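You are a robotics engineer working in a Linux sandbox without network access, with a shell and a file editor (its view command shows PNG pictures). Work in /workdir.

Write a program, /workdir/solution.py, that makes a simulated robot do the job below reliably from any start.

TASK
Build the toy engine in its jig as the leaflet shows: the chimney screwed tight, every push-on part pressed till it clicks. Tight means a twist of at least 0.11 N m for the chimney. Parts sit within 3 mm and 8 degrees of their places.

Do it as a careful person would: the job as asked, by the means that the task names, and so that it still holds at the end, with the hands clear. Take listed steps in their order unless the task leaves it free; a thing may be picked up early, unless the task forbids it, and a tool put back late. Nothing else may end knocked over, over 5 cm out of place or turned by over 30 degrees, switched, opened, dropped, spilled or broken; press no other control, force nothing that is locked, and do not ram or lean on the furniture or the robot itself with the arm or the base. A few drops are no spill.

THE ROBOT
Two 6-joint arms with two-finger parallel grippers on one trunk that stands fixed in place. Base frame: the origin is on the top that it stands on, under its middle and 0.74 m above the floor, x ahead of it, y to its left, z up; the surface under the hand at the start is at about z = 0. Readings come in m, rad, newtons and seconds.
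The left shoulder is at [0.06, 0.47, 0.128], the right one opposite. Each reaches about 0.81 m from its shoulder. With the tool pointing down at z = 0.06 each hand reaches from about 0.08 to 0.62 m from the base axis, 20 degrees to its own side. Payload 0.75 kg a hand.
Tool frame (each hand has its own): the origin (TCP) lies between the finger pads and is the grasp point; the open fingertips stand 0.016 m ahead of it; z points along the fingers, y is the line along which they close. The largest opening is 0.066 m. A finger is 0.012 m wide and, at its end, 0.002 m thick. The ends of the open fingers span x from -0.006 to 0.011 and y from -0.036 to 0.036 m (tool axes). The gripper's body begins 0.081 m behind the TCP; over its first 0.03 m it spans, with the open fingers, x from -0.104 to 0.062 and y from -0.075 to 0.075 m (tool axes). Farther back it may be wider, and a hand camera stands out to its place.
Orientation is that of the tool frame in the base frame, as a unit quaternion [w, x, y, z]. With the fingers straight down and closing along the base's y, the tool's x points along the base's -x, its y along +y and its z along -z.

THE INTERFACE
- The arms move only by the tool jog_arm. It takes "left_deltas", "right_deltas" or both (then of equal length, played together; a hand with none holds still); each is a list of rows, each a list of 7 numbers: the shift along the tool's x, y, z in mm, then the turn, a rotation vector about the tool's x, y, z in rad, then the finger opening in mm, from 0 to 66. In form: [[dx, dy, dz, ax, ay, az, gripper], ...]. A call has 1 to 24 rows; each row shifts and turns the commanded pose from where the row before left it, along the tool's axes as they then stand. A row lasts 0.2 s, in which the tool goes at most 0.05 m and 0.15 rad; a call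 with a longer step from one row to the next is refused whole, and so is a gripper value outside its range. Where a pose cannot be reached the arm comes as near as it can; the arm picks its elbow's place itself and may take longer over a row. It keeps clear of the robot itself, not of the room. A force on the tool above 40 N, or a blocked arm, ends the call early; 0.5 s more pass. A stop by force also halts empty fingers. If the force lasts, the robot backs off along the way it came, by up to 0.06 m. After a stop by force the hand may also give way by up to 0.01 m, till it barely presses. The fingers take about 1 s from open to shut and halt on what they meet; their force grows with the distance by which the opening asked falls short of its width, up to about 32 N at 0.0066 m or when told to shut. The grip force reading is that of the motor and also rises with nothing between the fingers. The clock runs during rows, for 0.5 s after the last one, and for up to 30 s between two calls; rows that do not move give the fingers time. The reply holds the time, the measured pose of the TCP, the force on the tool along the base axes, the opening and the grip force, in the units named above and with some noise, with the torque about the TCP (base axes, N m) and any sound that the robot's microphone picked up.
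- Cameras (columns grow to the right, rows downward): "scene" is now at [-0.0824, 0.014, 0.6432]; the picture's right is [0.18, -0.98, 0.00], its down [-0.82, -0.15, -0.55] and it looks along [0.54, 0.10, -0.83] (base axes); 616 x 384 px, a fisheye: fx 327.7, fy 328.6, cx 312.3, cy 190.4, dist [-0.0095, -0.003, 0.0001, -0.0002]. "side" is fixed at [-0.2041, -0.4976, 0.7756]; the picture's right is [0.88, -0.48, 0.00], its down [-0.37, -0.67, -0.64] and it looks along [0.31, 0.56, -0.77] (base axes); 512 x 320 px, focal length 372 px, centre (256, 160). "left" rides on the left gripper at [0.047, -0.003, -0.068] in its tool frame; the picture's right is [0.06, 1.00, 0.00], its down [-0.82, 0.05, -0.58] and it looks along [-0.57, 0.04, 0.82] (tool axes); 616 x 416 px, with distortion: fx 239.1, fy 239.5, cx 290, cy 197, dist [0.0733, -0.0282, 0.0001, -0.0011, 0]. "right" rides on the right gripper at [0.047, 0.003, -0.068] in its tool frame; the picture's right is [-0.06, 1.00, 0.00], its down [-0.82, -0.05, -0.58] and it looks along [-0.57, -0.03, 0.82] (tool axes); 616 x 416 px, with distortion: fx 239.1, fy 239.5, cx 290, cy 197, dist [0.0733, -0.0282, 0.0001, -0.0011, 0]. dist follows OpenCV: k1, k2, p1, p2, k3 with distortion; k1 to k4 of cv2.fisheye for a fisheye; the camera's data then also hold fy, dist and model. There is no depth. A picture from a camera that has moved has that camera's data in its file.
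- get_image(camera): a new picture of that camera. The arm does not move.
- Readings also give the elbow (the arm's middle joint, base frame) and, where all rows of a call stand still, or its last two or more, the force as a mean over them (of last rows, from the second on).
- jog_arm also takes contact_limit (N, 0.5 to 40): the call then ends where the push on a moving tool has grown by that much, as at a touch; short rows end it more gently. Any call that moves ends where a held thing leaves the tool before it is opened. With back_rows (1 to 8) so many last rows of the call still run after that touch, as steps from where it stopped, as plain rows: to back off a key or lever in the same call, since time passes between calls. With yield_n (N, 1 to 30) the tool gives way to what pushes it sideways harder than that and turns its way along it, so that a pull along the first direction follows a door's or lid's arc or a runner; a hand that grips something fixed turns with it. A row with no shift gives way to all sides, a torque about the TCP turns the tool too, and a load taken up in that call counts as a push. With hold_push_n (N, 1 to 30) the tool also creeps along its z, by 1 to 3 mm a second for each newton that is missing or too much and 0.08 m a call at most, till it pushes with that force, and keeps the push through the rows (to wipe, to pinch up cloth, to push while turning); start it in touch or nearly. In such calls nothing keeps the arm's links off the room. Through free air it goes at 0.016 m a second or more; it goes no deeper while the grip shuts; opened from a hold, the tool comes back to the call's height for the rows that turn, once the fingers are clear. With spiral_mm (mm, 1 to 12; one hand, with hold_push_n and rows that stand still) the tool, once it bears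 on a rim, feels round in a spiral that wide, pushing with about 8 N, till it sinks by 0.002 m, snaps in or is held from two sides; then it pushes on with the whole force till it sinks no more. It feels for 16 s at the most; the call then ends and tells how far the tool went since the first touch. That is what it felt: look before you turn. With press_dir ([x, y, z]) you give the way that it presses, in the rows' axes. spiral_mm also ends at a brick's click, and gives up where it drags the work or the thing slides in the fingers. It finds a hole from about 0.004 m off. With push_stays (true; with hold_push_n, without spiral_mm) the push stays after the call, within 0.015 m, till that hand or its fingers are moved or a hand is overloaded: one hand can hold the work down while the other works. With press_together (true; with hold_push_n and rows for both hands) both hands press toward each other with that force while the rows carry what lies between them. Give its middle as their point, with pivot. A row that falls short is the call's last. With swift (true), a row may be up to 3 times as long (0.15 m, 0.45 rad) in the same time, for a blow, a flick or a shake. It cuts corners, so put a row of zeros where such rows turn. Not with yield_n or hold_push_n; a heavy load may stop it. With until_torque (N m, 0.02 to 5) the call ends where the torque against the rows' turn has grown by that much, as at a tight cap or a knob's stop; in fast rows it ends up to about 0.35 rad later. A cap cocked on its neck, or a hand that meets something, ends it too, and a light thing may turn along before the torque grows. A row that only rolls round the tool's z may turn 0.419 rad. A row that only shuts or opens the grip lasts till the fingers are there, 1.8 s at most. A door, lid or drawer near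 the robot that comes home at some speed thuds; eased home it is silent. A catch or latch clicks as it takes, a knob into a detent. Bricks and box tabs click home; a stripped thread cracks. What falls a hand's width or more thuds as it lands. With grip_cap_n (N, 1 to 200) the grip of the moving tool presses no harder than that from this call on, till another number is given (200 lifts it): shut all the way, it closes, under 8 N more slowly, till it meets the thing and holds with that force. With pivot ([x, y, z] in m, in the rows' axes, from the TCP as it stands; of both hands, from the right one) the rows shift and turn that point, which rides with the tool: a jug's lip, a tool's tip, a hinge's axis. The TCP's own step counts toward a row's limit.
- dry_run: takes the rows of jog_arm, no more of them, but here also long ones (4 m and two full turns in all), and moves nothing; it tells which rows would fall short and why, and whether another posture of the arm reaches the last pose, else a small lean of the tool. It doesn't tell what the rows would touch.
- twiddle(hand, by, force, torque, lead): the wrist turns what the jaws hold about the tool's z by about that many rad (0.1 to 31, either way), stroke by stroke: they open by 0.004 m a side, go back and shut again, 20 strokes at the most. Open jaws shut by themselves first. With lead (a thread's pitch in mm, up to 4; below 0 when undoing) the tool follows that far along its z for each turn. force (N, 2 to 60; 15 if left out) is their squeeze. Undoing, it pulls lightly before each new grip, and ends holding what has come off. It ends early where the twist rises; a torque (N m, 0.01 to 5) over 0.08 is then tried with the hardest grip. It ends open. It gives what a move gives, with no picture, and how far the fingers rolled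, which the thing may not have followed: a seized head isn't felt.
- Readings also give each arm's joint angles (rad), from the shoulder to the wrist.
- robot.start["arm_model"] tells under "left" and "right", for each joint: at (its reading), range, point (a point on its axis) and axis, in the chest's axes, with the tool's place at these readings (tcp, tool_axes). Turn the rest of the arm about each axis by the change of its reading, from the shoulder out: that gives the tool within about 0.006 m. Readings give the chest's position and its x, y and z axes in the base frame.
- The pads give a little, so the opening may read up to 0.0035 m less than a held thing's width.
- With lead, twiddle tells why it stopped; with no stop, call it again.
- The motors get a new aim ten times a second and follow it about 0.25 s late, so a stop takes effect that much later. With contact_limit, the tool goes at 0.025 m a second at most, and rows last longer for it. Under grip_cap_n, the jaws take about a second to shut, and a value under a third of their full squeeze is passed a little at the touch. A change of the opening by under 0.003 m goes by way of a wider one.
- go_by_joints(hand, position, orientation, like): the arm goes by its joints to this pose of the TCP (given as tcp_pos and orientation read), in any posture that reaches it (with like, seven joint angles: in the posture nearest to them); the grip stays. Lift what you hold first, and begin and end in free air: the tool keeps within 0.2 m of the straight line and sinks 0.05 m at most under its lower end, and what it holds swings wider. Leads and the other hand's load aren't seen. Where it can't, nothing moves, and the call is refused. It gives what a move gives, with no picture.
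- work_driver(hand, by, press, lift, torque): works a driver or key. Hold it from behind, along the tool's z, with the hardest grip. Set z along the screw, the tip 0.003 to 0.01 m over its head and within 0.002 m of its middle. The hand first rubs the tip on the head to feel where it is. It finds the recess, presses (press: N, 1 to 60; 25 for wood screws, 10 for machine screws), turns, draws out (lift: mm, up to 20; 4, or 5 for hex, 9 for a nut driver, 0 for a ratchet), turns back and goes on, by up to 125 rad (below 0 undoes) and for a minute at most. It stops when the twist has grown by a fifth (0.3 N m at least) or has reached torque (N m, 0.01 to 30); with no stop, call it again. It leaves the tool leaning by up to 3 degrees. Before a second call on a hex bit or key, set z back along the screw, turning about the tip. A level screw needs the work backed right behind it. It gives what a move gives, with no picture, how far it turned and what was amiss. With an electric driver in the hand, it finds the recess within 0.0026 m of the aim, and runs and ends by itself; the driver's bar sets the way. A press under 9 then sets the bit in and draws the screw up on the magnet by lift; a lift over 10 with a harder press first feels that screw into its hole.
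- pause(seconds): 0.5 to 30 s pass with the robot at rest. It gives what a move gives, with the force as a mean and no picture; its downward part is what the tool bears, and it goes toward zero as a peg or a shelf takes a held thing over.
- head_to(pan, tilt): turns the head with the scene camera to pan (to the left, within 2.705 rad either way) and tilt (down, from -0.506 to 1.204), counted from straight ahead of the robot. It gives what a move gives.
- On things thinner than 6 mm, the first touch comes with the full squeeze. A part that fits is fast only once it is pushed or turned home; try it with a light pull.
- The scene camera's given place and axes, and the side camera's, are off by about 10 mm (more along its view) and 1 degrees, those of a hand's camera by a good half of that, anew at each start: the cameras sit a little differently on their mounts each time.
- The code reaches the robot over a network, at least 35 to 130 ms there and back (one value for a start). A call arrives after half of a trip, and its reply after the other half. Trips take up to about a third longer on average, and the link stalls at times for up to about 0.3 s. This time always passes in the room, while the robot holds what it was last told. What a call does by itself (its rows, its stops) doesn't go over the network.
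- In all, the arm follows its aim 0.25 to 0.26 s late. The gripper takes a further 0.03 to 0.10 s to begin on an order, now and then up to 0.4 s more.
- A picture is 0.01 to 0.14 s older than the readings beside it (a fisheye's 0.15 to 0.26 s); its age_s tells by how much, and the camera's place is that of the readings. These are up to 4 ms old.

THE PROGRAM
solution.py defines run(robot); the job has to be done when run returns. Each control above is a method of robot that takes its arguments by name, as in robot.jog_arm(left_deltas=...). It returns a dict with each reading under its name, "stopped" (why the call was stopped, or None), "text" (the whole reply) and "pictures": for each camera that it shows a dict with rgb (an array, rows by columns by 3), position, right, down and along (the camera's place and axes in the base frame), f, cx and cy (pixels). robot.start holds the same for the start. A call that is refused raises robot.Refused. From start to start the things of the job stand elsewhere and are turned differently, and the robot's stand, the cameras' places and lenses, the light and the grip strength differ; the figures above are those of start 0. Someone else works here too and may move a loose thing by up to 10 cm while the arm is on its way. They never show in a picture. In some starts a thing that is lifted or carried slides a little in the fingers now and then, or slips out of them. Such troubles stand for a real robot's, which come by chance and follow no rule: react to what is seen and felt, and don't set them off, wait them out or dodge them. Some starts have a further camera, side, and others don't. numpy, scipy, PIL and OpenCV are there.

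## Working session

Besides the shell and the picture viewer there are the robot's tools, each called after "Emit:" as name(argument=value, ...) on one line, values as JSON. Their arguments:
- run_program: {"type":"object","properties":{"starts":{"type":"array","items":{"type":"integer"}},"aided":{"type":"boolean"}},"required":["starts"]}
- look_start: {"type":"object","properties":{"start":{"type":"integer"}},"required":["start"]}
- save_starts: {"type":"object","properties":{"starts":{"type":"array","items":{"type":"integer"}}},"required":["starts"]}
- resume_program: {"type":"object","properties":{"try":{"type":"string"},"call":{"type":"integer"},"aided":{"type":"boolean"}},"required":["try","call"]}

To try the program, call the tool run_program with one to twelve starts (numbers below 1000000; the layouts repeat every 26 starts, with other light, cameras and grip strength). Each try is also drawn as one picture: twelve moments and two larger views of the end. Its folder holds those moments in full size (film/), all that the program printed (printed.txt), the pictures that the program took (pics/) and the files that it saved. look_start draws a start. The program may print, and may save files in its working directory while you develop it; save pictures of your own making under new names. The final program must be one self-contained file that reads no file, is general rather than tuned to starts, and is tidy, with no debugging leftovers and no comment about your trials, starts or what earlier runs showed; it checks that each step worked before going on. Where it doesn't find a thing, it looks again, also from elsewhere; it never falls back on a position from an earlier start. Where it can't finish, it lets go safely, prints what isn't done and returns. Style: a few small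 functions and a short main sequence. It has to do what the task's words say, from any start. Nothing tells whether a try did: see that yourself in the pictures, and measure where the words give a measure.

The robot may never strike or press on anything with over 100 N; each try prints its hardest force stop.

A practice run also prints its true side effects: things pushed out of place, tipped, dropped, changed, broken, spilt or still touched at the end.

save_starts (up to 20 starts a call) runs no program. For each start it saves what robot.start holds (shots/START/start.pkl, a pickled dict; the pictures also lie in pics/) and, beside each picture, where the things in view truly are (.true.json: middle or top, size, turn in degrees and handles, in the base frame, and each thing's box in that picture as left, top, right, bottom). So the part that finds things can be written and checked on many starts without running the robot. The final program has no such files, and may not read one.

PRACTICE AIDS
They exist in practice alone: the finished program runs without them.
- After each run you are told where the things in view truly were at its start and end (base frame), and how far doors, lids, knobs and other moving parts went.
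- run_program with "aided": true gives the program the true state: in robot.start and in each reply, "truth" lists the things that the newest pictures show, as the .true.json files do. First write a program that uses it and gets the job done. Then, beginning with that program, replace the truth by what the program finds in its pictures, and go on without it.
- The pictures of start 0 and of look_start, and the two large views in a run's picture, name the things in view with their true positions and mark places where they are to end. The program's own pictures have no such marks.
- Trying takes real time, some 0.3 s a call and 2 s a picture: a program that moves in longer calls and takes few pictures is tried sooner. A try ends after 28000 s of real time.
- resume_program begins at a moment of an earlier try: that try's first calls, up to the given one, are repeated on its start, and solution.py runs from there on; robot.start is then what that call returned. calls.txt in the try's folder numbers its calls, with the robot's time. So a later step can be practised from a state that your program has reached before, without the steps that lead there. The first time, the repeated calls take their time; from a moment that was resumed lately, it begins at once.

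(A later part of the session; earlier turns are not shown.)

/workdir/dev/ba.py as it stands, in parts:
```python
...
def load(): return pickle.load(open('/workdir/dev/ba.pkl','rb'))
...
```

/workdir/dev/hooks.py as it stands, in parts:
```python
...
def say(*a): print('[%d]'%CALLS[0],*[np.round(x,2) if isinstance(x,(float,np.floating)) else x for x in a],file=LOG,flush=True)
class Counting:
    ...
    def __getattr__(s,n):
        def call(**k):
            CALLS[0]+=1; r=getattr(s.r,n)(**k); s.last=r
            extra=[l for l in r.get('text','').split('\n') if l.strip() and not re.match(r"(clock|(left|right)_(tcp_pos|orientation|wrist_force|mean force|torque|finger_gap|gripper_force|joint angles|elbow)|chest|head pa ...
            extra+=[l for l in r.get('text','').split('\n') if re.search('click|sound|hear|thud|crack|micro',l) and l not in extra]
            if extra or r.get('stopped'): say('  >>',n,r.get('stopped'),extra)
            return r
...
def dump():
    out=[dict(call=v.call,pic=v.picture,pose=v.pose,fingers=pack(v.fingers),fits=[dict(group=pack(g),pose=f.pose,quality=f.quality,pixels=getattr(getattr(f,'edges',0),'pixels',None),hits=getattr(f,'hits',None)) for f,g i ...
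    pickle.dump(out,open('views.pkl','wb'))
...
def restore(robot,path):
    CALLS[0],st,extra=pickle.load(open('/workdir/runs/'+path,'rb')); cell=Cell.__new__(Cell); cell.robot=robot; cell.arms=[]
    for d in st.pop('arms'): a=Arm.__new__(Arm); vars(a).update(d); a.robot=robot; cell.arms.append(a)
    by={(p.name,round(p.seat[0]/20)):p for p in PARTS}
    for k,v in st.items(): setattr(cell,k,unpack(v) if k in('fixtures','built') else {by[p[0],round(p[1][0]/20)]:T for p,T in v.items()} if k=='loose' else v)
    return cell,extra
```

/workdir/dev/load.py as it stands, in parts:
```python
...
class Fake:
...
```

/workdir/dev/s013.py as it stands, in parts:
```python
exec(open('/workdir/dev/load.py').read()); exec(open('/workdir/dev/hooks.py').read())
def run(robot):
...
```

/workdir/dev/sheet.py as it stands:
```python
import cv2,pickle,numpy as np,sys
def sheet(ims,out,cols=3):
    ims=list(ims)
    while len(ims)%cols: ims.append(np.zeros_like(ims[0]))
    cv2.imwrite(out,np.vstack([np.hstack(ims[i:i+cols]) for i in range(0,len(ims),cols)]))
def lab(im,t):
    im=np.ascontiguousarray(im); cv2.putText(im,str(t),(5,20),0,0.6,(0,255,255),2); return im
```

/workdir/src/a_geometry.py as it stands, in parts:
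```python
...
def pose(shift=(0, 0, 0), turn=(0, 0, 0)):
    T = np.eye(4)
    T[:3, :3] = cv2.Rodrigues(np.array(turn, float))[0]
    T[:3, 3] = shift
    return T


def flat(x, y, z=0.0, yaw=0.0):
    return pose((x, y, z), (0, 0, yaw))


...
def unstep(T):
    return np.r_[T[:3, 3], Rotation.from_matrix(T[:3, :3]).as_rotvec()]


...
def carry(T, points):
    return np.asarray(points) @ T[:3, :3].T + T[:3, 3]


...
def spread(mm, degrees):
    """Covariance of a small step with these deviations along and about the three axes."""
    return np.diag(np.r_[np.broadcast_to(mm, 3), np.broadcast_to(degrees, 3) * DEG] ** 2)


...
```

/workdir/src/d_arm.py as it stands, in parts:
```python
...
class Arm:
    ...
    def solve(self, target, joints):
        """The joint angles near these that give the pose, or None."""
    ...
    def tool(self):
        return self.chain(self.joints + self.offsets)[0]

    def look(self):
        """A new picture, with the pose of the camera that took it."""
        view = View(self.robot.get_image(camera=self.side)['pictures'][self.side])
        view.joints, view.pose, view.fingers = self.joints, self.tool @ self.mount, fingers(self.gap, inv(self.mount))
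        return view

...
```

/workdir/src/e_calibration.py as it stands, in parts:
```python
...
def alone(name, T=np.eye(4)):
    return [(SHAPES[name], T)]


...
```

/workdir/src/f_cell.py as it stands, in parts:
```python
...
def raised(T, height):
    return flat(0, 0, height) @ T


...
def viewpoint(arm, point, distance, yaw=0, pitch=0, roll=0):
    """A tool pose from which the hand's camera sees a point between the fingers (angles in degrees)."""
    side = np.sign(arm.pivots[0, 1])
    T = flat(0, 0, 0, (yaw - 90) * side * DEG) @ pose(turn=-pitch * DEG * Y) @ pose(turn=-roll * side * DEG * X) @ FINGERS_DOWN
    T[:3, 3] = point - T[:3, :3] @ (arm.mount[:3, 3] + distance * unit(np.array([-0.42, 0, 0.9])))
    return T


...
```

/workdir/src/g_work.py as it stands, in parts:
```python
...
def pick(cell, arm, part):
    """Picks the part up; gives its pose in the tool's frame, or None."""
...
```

View /workdir/runs/020_start0/film/08_360s.png

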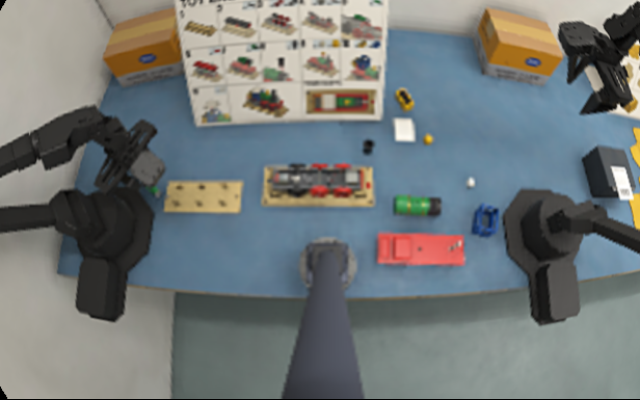

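```bash
cd /workdir; python - <<'E'
exec(open('/workdir/dev/load.py').read())
d=pickle.load(open('/workdir/shots/0/start.pkl','rb')); a=Arm(Fake(d),'left')
n,st,x=pickle.load(open('runs/020_start0/ck_242.pkl','rb')); vars(a).update(st['arms'][0])
for v in pickle.load(open('runs/020_start0/views.pkl','rb')):
    if v['call'] in (244,251,259):
        T=v['pose']@inv(a.mount); q=a.solve(T,a.joints+a.offsets)
        E=pose(a.pivots[0],a.axes[0]*(q[0]-a.rest[0]))@pose(-a.pivots[0])@pose(a.pivots[1],a.axes[1]*(q[1]-a.rest[1]))@pose(-a.pivots[1])
        print(v['call'],T[:3,3],q,'elbow',carry(E,a.pivots[2]))
ims=[lab(cv2.resize(cv2.imread('shots/%d/pics/000_scene.png'%s),None,fx=.42,fy=.42,interpolation=cv2.INTER_AREA),str(s)) for s in range(26)]
sheet(ims,'pics/t.png',6)
E
```

```text
244 [153.68 356.63  94.87] [ 0.87 -0.66  2.6   0.01  1.19 -1.19] elbow [-29.03 575.35 400.97]
251 [152.17 363.81  68.15] [ 0.85 -0.62  2.67  0.    1.09 -1.22] elbow [-23.16 565.66 406.34]
259 [151.7  365.58  69.13] [ 0.83 -0.58  2.65  0.01  1.13 -1.24] elbow [-16.49 554.35 411.86]
```

View /workdir/pics/t.png

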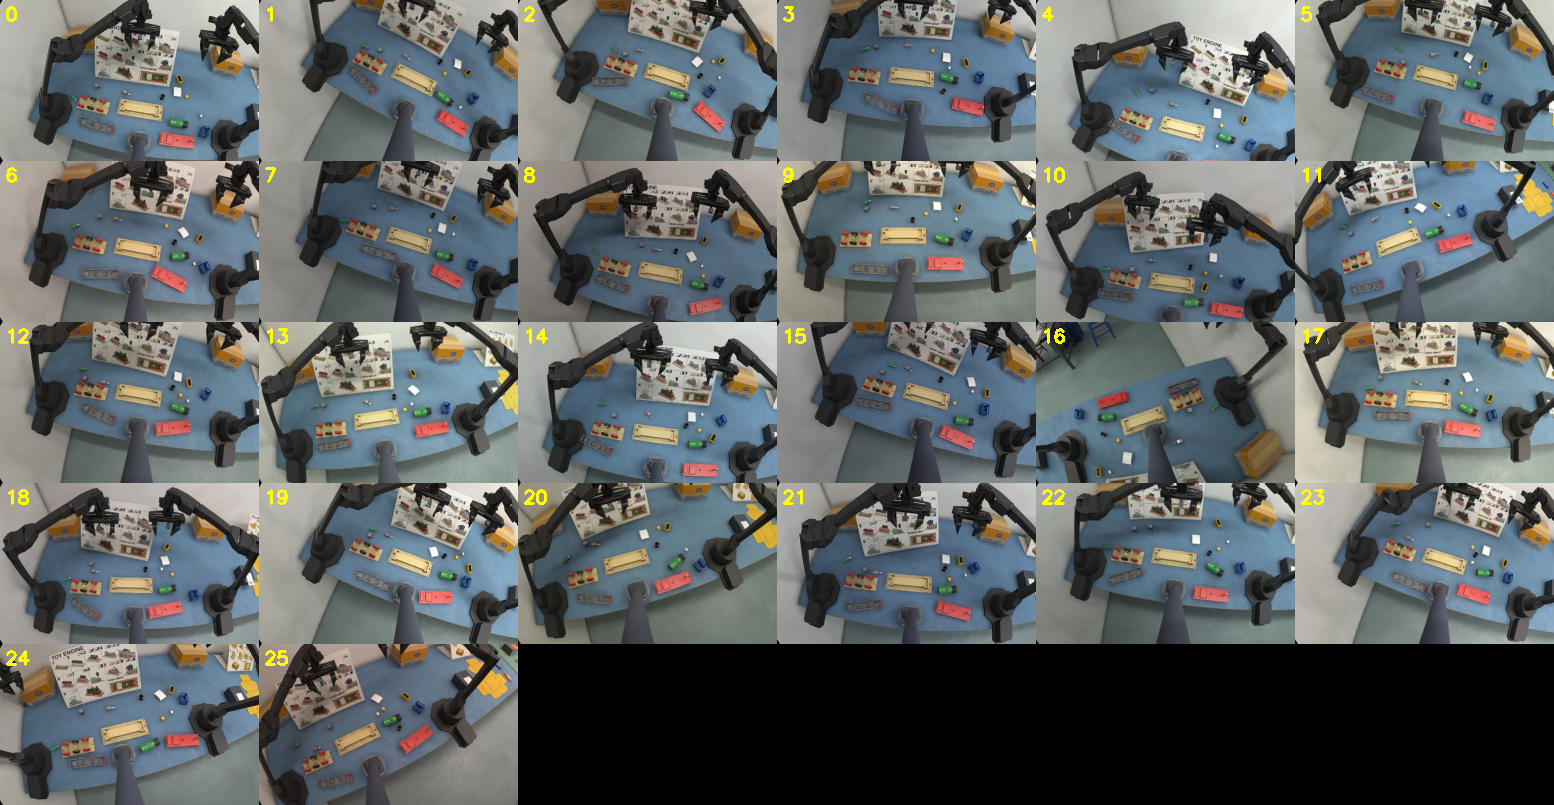

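```bash
cd /workdir
python - <<'E'
s=open('dev/hooks.py').read()
s=s.replace("if extra or r.get('stopped'): say('  >>',n,r.get('stopped'),extra)","extra=[l[:170] for l in extra if not l.startswith('stops so far')]\n            if extra and n!='dry_run': say('  >>',n,extra)")
open('dev/hooks.py','w').write(s)
E
cat > solution.py <<'E'
for f in ('load','hooks','steps'): exec(open('/workdir/dev/%s.py'%f).read())
def run(robot):
    robot=Counting(robot)
    try: main(robot)
    finally: dump()
def dry(a,*P):
    P=[a.command,*P]; return a.robot.dry_run(**{a.side+'_deltas':[[*unstep(inv(p)@q).tolist(),30.] for p,q in zip(P,P[1:])]})['text']
def main(robot):
    cell,x=restore(robot,'020_start0/ck_242.pkl'); L,R=cell.arms; D=[]
    L.go(flat(200,200,140,-90*DEG)@FINGERS_DOWN)
    for c,az in (((60,470),-45),((60,470),-90),((0,0),90)):
      for yaw in (0,45,90,135,-90) if c[0] else (0,45,90,135):
        for pitch,z in ((0,20),(0,80),(25,20),(-25,20)):
            u=np.array([np.cos(az*DEG),np.sin(az*DEG)]); y0=az if c[0] else -90
            P=[flat(*(c+u*r),z,(y0-yaw)*DEG)@pose(turn=pitch*DEG*Y)@FINGERS_DOWN for r in (230,30)]
            t=dry(L,*P); D.append((P,t))
            if len(D)<3: say(t)
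    pickle.dump(D,open('dry.pkl','wb'))
    p=PARTS[7]._replace(hold=(-18,25)); cell.loose[p]=cell.loose.pop(PARTS[7]); held=pick(cell,R,p); R.go(raised(R.tool,130)); R.look()
    T=flat(200,-60,170,90*DEG)@pose(turn=-80*DEG*Y)@FINGERS_DOWN; say(R.go(T))
    for ang in ((150,0,45,0),(150,35,45,0)):
        say(L.go(viewpoint(L,(R.tool@held)[:3,3],*ang))); v=L.look(); Fit(v,alone('footplate'),inv(v.pose)@R.tool@held,spread(3,1),v.fingers)
E
```

```text
(no output)
```

Emit:
resume_program(try="020_start0", call=242, aided=true)

```text
start 0: the program ran to its end; ended at 374 s after 73 calls; force stops 0; side effects: loco plate is still touched; picture: runs/021_start0/film.png
truly, at the start (base frame, m): engine chassis middle [0.041, 0.218, 0.012], turned -92.0 degrees; geared wheelset middle [0.14, 0.26, 0.026], turned -90.0 degrees; plain wheelset middle [0.14, 0.312, 0.026], turned -90.0 degrees; plain wheelset middle [0.14, 0.208, 0.026], turned -90.0 degrees; engine motor middle [0.243, 0.106, 0.008], turned -106.0 degrees; ballast weight middle [0.251, 0.272, 0.011], turned -56.0 degrees; green boiler middle [0.116, -0.173, 0.025], turned -94.0 degrees; green cell middle [0.153, 0.377, 0.007], turned -119.0 degrees; red footplate middle [0.033, -0.177, 0.035], turned -93.0 degrees; chimney middle [0.247, -0.082, 0.015], turned -101.0 degrees; yellow dome middle [0.275, -0.217, 0.009], turned -60.0 degrees; headlamp middle [0.171, -0.298, 0.009], turned -109.0 degrees; blue cab middle [0.084, -0.314, 0.022], turned -106.0 degrees; cab roof middle [0.297, -0.164, 0.007], turned -91.0 degrees; coal bunker middle [0.376, -0.173, 0.012], turned -68.0 degrees; engine leaflet middle [0.413, 0.096, 0.133], turned -89.0 degrees
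truly, at the end (base frame, m): engine chassis middle [0.165, 0.026, 0.034], turned -90.0 degrees; geared wheelset middle [0.164, 0.059, 0.03], turned -90.0 degrees; plain wheelset middle [0.165, 0.016, 0.03], turned -90.0 degrees; plain wheelset middle [0.164, -0.028, 0.03], turned -90.0 degrees; engine motor middle [0.165, 0.077, 0.038], turned -90.0 degrees; ballast weight middle [0.165, -0.047, 0.036], turned -90.0 degrees; green boiler middle [0.116, -0.173, 0.025], turned -94.0 degrees; green cell middle [0.153, 0.377, 0.007], turned -119.0 degrees; red footplate middle [0.206, -0.072, 0.151], turned -91.0 degrees; chimney middle [0.247, -0.082, 0.015], turned -101.0 degrees; yellow dome middle [0.275, -0.217, 0.009], turned -60.0 degrees; headlamp middle [0.171, -0.298, 0.009], turned -109.0 degrees; blue cab middle [0.084, -0.314, 0.022], turned -106.0 degrees; cab roof middle [0.297, -0.164, 0.007], turned -91.0 degrees; coal bunker middle [0.376, -0.173, 0.012], turned -68.0 degrees; engine leaflet middle [0.413, 0.096, 0.133], turned -89.0 degrees
```

```bash
cd /workdir; cat runs/021_start0/log.txt | sed 's/  */ /g' | cut -c1-350; python dev/show.py 021
```

```text
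[244] left hand would fall short: row 2 (row 2: the arm would meet the robot's body; short by 0.111 m and 0.0 rad; no clear posture reaches the last pose from here)
[245] left hand would fall short: row 2 (row 2: the arm would meet the robot's body; short by 0.097 m and 0.0 rad; no clear posture reaches the last pose from here)
[308] gripped 57.2 [ 0.3 0.63 0.23 -0.26 -0.2 -0.22] [ 0.83 0.24 1.66 -0.28 -0.07 -0.07]
[311] True
[312] True
[314] True
301 [('footplate', 0.77)]
304 [('footplate', 0.76)]
308 [('footplate', 0.75)]
310 []
313 [('footplate', 0.73)]
315 [('footplate', 0.59)]
```

```bash
cd /workdir && ls && ls src dev runs && wc -l src/*.py dev/*.py && cat src/a_geometry.py src/b_parts.py
```

```text
dev
pics
runs
shots
solution.py
src
start0
dev:
__pycache__
ba.pkl
ba.py
ba1.py
ba2.py
ba3.py
ba4.py
base0.py
cal1.py
det1.py
det2.py
fing.pkl
fing.py
fr1.py
fr2.py
hooks.py
id1.py
id2.py
id3.py
id4.py
id5.py
id6.py
kin.py
kin2.py
lay.py
lib.py
load.py
maps.py
models_p.py
plot.py
s013.py
sheet.py
show.py
steps.py
stiff.py
t1.py
t2.py

runs:
002_start1
004_start0
005_start0
006_start0
007_start1
007_start2
007_start3
008_start3
009_start3
010_start12
010_start15
010_start4
010_start8
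011_start5
012_start5
013_start0
014_start0
014_start12
014_start5
015_start0
015_start5
016_start0
016_start5
017_start0
018_start0
019_start0
020_start0
021_start0

src:
a_geometry.py
b_parts.py
c_vision.py
d_arm.py
e_calibration.py
f_cell.py
g_work.py
  167 src/a_geometry.py
  128 src/b_parts.py
  245 src/c_vision.py
  130 src/d_arm.py
   53 src/e_calibration.py
   91 src/f_cell.py
   57 src/g_work.py
   79 dev/ba.py
   18 dev/ba1.py
    8 dev/ba2.py
   11 dev/ba3.py
    7 dev/ba4.py
   44 dev/base0.py
   31 dev/cal1.py
   14 dev/det1.py
   18 dev/det2.py
   71 dev/fing.py
    9 dev/fr1.py
   29 dev/fr2.py
   35 dev/hooks.py
   20 dev/id1.py
    9 dev/id2.py
   13 dev/id3.py
   11 dev/id4.py
   11 dev/id5.py
    4 dev/id6.py
   18 dev/kin.py
   23 dev/kin2.py
   13 dev/lay.py
   26 dev/lib.py
   35 dev/load.py
   23 dev/maps.py
   87 dev/models_p.py
   20 dev/plot.py
   23 dev/s013.py
    7 dev/sheet.py
   16 dev/show.py
   24 dev/steps.py
   12 dev/stiff.py
   13 dev/t1.py
    5 dev/t2.py
 1658 total
from collections import namedtuple

import cv2
import numpy as np
from scipy.spatial import ConvexHull
from scipy.spatial.transform import Rotation

DEG = np.pi / 180
X, Y, Z = np.eye(3)


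# ---------------------------------------------------------------- poses (4 x 4, mm and rad)

def pose(shift=(0, 0, 0), turn=(0, 0, 0)):
    T = np.eye(4)
    T[:3, :3] = cv2.Rodrigues(np.array(turn, float))[0]
    T[:3, 3] = shift
    return T


def flat(x, y, z=0.0, yaw=0.0):
    return pose((x, y, z), (0, 0, yaw))


def framed(metres, x, y, z):
    """The pose of a frame that the robot gives by its origin and axes."""
    return pose(np.array(metres) * 1000, Rotation.from_matrix(np.c_[x, y, z]).as_rotvec())


def step(six):
    return pose(six[:3], six[3:])


def unstep(T):
    return np.r_[T[:3, 3], Rotation.from_matrix(T[:3, :3]).as_rotvec()]


def inv(T):
    return np.linalg.inv(T)


def gap(A, B):
    """The shift and turn, along the outer axes, that take pose A to pose B."""
    return np.r_[B[:3, 3] - A[:3, 3], Rotation.from_matrix(B[:3, :3] @ A[:3, :3].T).as_rotvec()]


def between(A, B, mm, rad):
    """Evenly spaced poses on the straight way from A to B, no farther apart than this."""
    way = gap(A, B)
    count = int(np.ceil(max(norm(way[:3]) / mm, norm(way[3:]) / rad, 1e-9)))
    return [pose(A[:3, 3] + share * way[:3], share * way[3:]) @ pose(turn=unstep(A)[3:])
            for share in np.arange(1, count + 1) / count]


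def carry(T, points):
    return np.asarray(points) @ T[:3, :3].T + T[:3, 3]


def yaw_of(T):
    return np.arctan2(T[1, 0], T[0, 0])


def wrap(angle):
    return (angle + np.pi) % (2 * np.pi) - np.pi


def norm(v):
    return np.linalg.norm(v, axis=-1)


def unit(v):
    return v / (norm(v)[..., None] + 1e-12)


def adjoint(T):
    """Takes a small step in the frame T to the same step in the frame that T is given in."""
    R = T[:3, :3]
    return np.block([[R, np.cross(T[:3, 3], R.T).T], [np.zeros((3, 3)), R]])


def spread(mm, degrees):
    """Covariance of a small step with these deviations along and about the three axes."""
    return np.diag(np.r_[np.broadcast_to(mm, 3), np.broadcast_to(degrees, 3) * DEG] ** 2)


# ---------------------------------------------------------------- shapes: unions of convex solids

def box(colour, x, y, z):
    return colour, np.array([(a, b, c) for a in x for b in y for c in z], float)


def prism(colour, axis, outline, ends):
    """A convex outline in the other two axes, drawn out along the given one."""
    return colour, np.array([np.insert(np.array(p, float), axis, e) for e in ends for p in outline])


def lathe(colour, axis, middle, *rings, sides=32):
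    """A convex solid of revolution from rings given as (radius, place along the axis)."""
    turn = np.arange(sides) * 2 * np.pi / sides
    circle = np.c_[np.cos(turn), np.sin(turn)]
    return colour, np.vstack([np.insert(middle + r * circle, axis, at, axis=1) for r, at in rings])


def mirrored(axis, *solids):
    flip = 1 - 2 * np.eye(3)[axis]
    return [*solids, *[(colour, points * flip) for colour, points in solids]]


class Shape:
    """Convex solids, with sample points along the edges that may show in a picture."""

    def __init__(self, solids, pitch=1.5):
        self.solids, rows, first = [], [], 0
        for colour, points in solids:
            hull = ConvexHull(points)
            middle = (points.min(0) + points.max(0)) / 2
            planes = np.unique(hull.equations.round(5), axis=0)
            self.solids.append((colour, planes, middle, norm(points - middle).max()))
            for i, (corners, beside) in enumerate(zip(hull.simplices, hull.neighbors)):
                for k, j in enumerate(beside):
                    faces = hull.equations[[i, j], :3]
                    if j > i and faces[0] @ faces[1] < 0.9999:
                        a, b = corners[k - 1], corners[k - 2]
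                        count = max(1, round(norm(points[a] - points[b]) / pitch))
                        rows += [(first + a, first + b, (n + 0.5) / count, *faces.ravel()) for n in range(count)]
            first += len(points)
        rows = np.array(rows)
        self.corners = np.vstack([points for _, points in solids])
        self.ends, self.share = rows[:, :2].astype(int), rows[:, 2:3]
        a, b = self.corners[self.ends.T]
        self.points, self.along = a + self.share * (b - a), unit(b - a)
        self.faces = rows[:, 3:].reshape(-1, 2, 3)
        self.sharp = (self.faces[:, 0] * self.faces[:, 1]).sum(1) < np.cos(33 * DEG)

    def facing(self, eye):
        """Indices of the samples on creases that face the eye, or on the outline seen from it."""
        front = (np.einsum('nfk,nk->nf', self.faces, eye - self.points) > 0).sum(1)
        return np.flatnonzero((front == 1) | ((front == 2) & self.sharp))


def cast(things, rays):
    """Range, colour and normal of what each ray from the camera meets first among (shape, pose) things."""
    reach, colours, normals = np.full(len(rays), 1e4), np.zeros((len(rays), 3)), np.zeros((len(rays), 3))
    for shape, T in things:
        eye, local = inv(T)[:3, 3], rays @ T[:3, :3]
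        for colour, planes, middle, radius in shape.solids:
            near = np.flatnonzero(norm(middle - eye) ** 2 - np.maximum(local @ (middle - eye), 0) ** 2 < radius ** 2)
            if len(near):
                slope = local[near] @ planes[:, :3].T
                t = -(planes[:, :3] @ eye + planes[:, 3]) / np.where(slope == 0, 1e-12, slope)
                entries = np.where(slope < 0, t, -1e9)
                entry = entries.max(1)
                hit = (entry > 0) & (entry < np.where(slope >= 0, t, 1e9).min(1)) & (entry < reach[near])
                reach[near[hit]], colours[near[hit]] = entry[hit], colour
                normals[near[hit]] = planes[entries[hit].argmax(1), :3] @ T[:3, :3].T
    return reach, colours, normals


def clearance(points, things):
    """How far the nearest of these points lies outside all (shape, pose) things, up to 30 mm."""
    least = 30.0
    for shape, T in things:
        local = carry(inv(T), points)
        local = local[((local > shape.corners.min(0) - least) & (local < shape.corners.max(0) + least)).all(1)]
        for _, planes, _, _ in shape.solids if len(local) else ():
            least = min(least, (local @ planes[:, :3].T + planes[:, 3]).max(1).min())
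    return least


# ---------------------------------------------------------------- the things (x to the engine's front, z up)

TABLE, WOOD, WHITE, STEEL = (105, 138, 168), (222, 200, 135), (235, 232, 230), (145, 145, 145)
GREY, BLACK, DARK = (115, 115, 115), (55, 55, 58), (30, 30, 30)
RED, GREEN, BLUE, YELLOW, BRASS = (215, 55, 55), (55, 145, 70), (35, 70, 150), (235, 190, 50), (190, 150, 50)


def bevelled(colour, x, y, z, bevel):
    """A box with all its edges cut off."""
    corners = box(colour, x, y, z)[1]
    inward = bevel * np.sign(corners.mean(0) - corners)
    return colour, np.vstack([corners + inward * (1 - axis) for axis in np.eye(3)])


def jig():
    def wall(inner, outer):
        return [(inner, 5.3), (outer, 5.3), (outer, 30.7), (inner + 1.9, 30.7), (inner, 27.1)]
    return [box(WOOD, (-109.7, 109.7), (-41.7, 41.7), (0, 5.3)), box(WOOD, (-85.6, 85.6), (-18.7, 18.7), (5.3, 21.4)),
            prism(RED, 2, [(96.5, -9.1), (96.5, 9.1), (107.7, 0)], (5.3, 5.4)),
            prism(WOOD, 1, wall(85.6, 94), (-27, 27)), *mirrored(1, prism(WOOD, 1, wall(85.6, 94) * np.array([-1, 1]), (5, 27))),
            *mirrored(0, *mirrored(1, prism(WOOD, 0, wall(20.6, 27), (72, 85.6)),
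                                   lathe(STEEL, 2, (101.9, 34), (3.6, 5.3), (3.6, 5.9), sides=16)))]


def rack():
    return [box(WOOD, (-84.7, 84.7), (-33.8, 33.8), (0, 4.2)),
            *mirrored(0, lathe(STEEL, 2, (77.9, 0), (3.6, 4.2), (3.6, 5), sides=16))]


def chassis():
    ends = [-82.6, *[axle + side for axle in (-40, 4, 48) for side in (-2.5, 2.5)], 82.6]
    flanks = [prism(GREY, 1, [(a, 5), (b, 5), (b, 14.9), (b - 2.6 * (b < 82), 19.9), (a + 2.6 * (a > -82), 19.9), (a, 14.9)],
                    (17.6, 20)) for a, b in zip(ends[::2], ends[1::2])]
    return [box(GREY, (-85, 82.6), (-20, 20), (0, 2.4)), box(GREY, (-85, -82.6), (-20, 20), (2.4, 19.9)),
            box(RED, (82.6, 85), (-20, 20), (0, 19.9)), box(GREY, (-98, -95), (-3, 3), (4.8, 10.8)),
            box(GREY, (-80, -54), (-10, 10), (2.4, 8.3)), box(GREY, (-53.5, -51.8), (-9, 9), (2.4, 12.5)),
            box(GREY, (-82.5, -80.6), (-9, 9), (2.4, 15.9)), box(GREY, (-25.4, -23.7), (-6.5, 6.5), (2.4, 23)),
            box(RED, (30.3, 31.7), (-6.5, 6.5), (22, 23)), box(BLACK, (30.3, 31.7), (-6.5, 6.5), (2.4, 22)),
            box(BRASS, (28.4, 30.3), (-3.5, 3.5), (13.9, 20.5)),
            *[box(GREY, x, (-7.5, 7.5), (2.4, 10.8)) for x in ((-18.6, -12.2), (18.1, 24.5))],
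            *[box(GREY, x, (-10.5, 10.5), (2.4, 12.3)) for x in ((52.3, 53.8), (77.6, 79.1))],
            *mirrored(1, *flanks, box(GREY, (-82.6, 82.6), (17.6, 20), (2.4, 5)),
                      box(GREY, (-80, -74.5), (10.6, 12.6), (2.4, 17.5)), box(GREY, (56.7, 74.7), (11.9, 13.4), (2.4, 12.3)),
                      *[box(GREY, x, (7.6, 9.8), (2.4, 19.6)) for x in ((-18.6, -12.2), (18.1, 24.5))])]


def wheelset(colour):
    return [lathe(STEEL, 1, (0, 0), (2, -21.3), (2, 21.3), sides=12),
            *mirrored(1, lathe(colour, 1, (0, 0), (17.3, 22.5), (17.3, 28.4)), lathe(colour, 1, (0, 0), (18.9, 21.3), (18.9, 22.5)))]


def motor():
    outline = [(a * y, 7.5 + b * z) for y, z in ((9.6, 2.3), (6.5, 7.4)) for a in (-1, 1) for b in (-1, 1)]
    return [prism(RED, 0, outline, (-23, -18.8)), prism(STEEL, 0, outline, (-18.8, 1.6)),
            lathe(WHITE, 0, (0, 7.5), (2.6, 9.5), (2.6, 24), sides=16)]


def footplate():
    def pad(back, front, half):
        return RED, np.vstack([box(RED, (back + d, front - d), (d - half, half - d), [z])[1] for z, d in ((16.6, 0), (21.9, 1.4))])
    return [box(RED, (-84.8, 84.8), (-28.9, 28.9), (14.6, 16.6)), box(RED, (-81, 82), (-12.5, 12.5), (0, 14.6)),
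            pad(-81.2, -64.1, 19.8), pad(-54.7, -23.1, 21.7), lathe(STEEL, 2, (55.8, 0), (2.9, 16.6), (2.9, 68.5), sides=16),
            lathe(RED, 2, (-2, 0), (2.4, 16.6), (2.4, 23.8), sides=16), lathe(RED, 2, (78.3, 0), (2.1, 16.6), (2.1, 21.7), sides=16)]


def boiler():
    return [lathe(GREEN, 0, (0, 22.8), (18, -44), (18, 17.5)), lathe(BLACK, 0, (0, 22.8), (18, 17.5), (18, 43.3)),
            box(GREEN, (-44, 43), (-11.7, 11.7), (0, 10.3)),
            *[lathe(BRASS, 0, (0, 22.8), (18.2, x - 1), (18.2, x + 1)) for x in (-39.1, -20.2, 8.7)],
            lathe(GREEN, 2, (-7.2, 0), (9.5, 30), (9.5, 41.8)), lathe(GREEN, 2, (-7.2, 0), (2.7, 41.8), (2.7, 48.7), sides=16),
            lathe(BLACK, 2, (28.7, 0), (9.8, 30), (9.8, 41.8)), lathe(DARK, 2, (28.7, 0), (3.7, 41), (3.7, 41.82), sides=16)]


def cab():
    return [*[wall for z in ((0, 22.7), (37, 43.8)) for wall in (*mirrored(0, box(BLUE, (16.6, 19), (-25, 25), z)),
                                                                 *mirrored(1, box(BLUE, (-16.6, 16.6), (22.6, 25), z)))],
            *mirrored(0, *mirrored(1, box(BLUE, (16.6, 19), (17.1, 25), (22.7, 37)), box(BLUE, (12.1, 16.6), (22.6, 25), (22.7, 37))))]


def roof():
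    arch = [(27.5 * s, 14.3 - 5.7 * s * s) for s in np.linspace(-1, 1, 11)]
    return [prism(WHITE, 0, [(-27.5, 6.3), (27.5, 6.3), *arch], (-20.5, 20.5)), box(WHITE, (-15, 15), (-20.5, 20.5), (0, 6.3))]


def finger():
    tip, root = box(DARK, (-2.8, 7.3), (0.1, 1.3), [16])[1], box(DARK, (-12.4, 18.3), (0.1, 26), [-40])[1]
    return [(DARK, np.vstack([tip, root])), box(DARK, (-14, 19), (0, 60), (-65, -38))]


SHAPES = {name: Shape(solids) for name, solids in {
    'jig': jig(), 'rack': rack(), 'chassis': chassis(), 'motor': motor(), 'footplate': footplate(), 'boiler': boiler(),
    'cab': cab(), 'roof': roof(), 'wheelset': wheelset(RED),
    'geared wheelset': [*wheelset(BLACK), lathe(WHITE, 1, (0, 0), (5.1, -2.9), (5.1, 2.9), sides=16)],
    'weight': [bevelled(GREY, (-11, 11), (-11, 11), (0, 22), 1)],
    'cell': [lathe(GREEN, 0, (0, 7), (7, -25), (7, 13)), lathe(STEEL, 0, (0, 7), (7, 13), (7, 23.8))],
    'chimney': [lathe(BLACK, 2, (0, 0), (10, 0), (10, 20.3)), lathe(BLACK, 2, (0, 0), (10, 20.3), (11.5, 24.7), (11.5, 28.9)),
                lathe(DARK, 2, (0, 0), (8, 28), (8, 28.92))],
    'dome': [lathe(YELLOW, 2, (0, 0), (9.4, 0), (9.4, 10.8), (8, 14.9), (5, 17.2), (0.5, 18))],
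    'headlamp': [bevelled(WHITE, (-5.5, 5.5), (-7, 7), (0, 18), 0.8), lathe(YELLOW, 0, (0, 11.2), (4.3, 5.2), (4.3, 6.3), sides=16)],
    'bunker': [*mirrored(0, box(YELLOW, (9.1, 11.4), (-23, 23), (0, 23.7))), box(DARK, (-9.1, 9.1), (-20.6, 20.6), (8, 21.2)),
               *mirrored(1, box(YELLOW, (-9.1, 9.1), (20.6, 23), (0, 23.7)))],
    'leaflet': [prism(WHITE, 0, [(-96.5, 0), (37.5, 265), (96.5, 0)], (-210, 210))],
    'post': [lathe(GREY, 2, (0, 0), (54, 0), (54, 50), sides=16), lathe(GREY, 2, (0, 0), (30, 50), (30, 600), sides=16)],
    'finger': finger(), 'other finger': mirrored(1, *finger())[2:]}.items()}


# How each part goes on: its seat (x, z) in the chassis, where the tool holds it (x, z), its width there,
# and how high over its seat it may first touch.
Part = namedtuple('Part', 'name seat hold width entry')
DECK = 29.6
PARTS = [Part('chassis', (0, 0), (0, 20), 40, 10),
         Part('geared wheelset', (-40, 7.7), (0, 6), 57, 31),
         Part('wheelset', (4, 7.7), (0, 6), 57, 31),
         Part('wheelset', (48, 7.7), (0, 6), 57, 31),
         Part('motor', (-56.5, 8.3), (-9, 20.5), 19.5, 10),
         Part('weight', (65.7, 2.4), (0, 29), 22, 11),
         Part('cell', (2.8, 10.8), (0, 19.5), 14, 13),
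         Part('footplate', (0, DECK - 16.6), (26, 25), 58, 12),
         Part('boiler', (27.1, DECK), (0, 31), 36, 53),
         Part('chimney', (55.8, DECK + 41.8), (0, 24), 20, 11),
         Part('dome', (19.9, DECK + 41.8), (0, 18.5), 19, 8),
         Part('headlamp', (78.3, DECK), (2, 20), 14, 7),
         Part('bunker', (-72.6, DECK), (0, 23), 46, 7),
         Part('cab', (-38.9, DECK), (0, 30), 50, 7),
         Part('roof', (-38.9, DECK + 37.5), (0, 19), 55, 7)]
BED = 21.4
```

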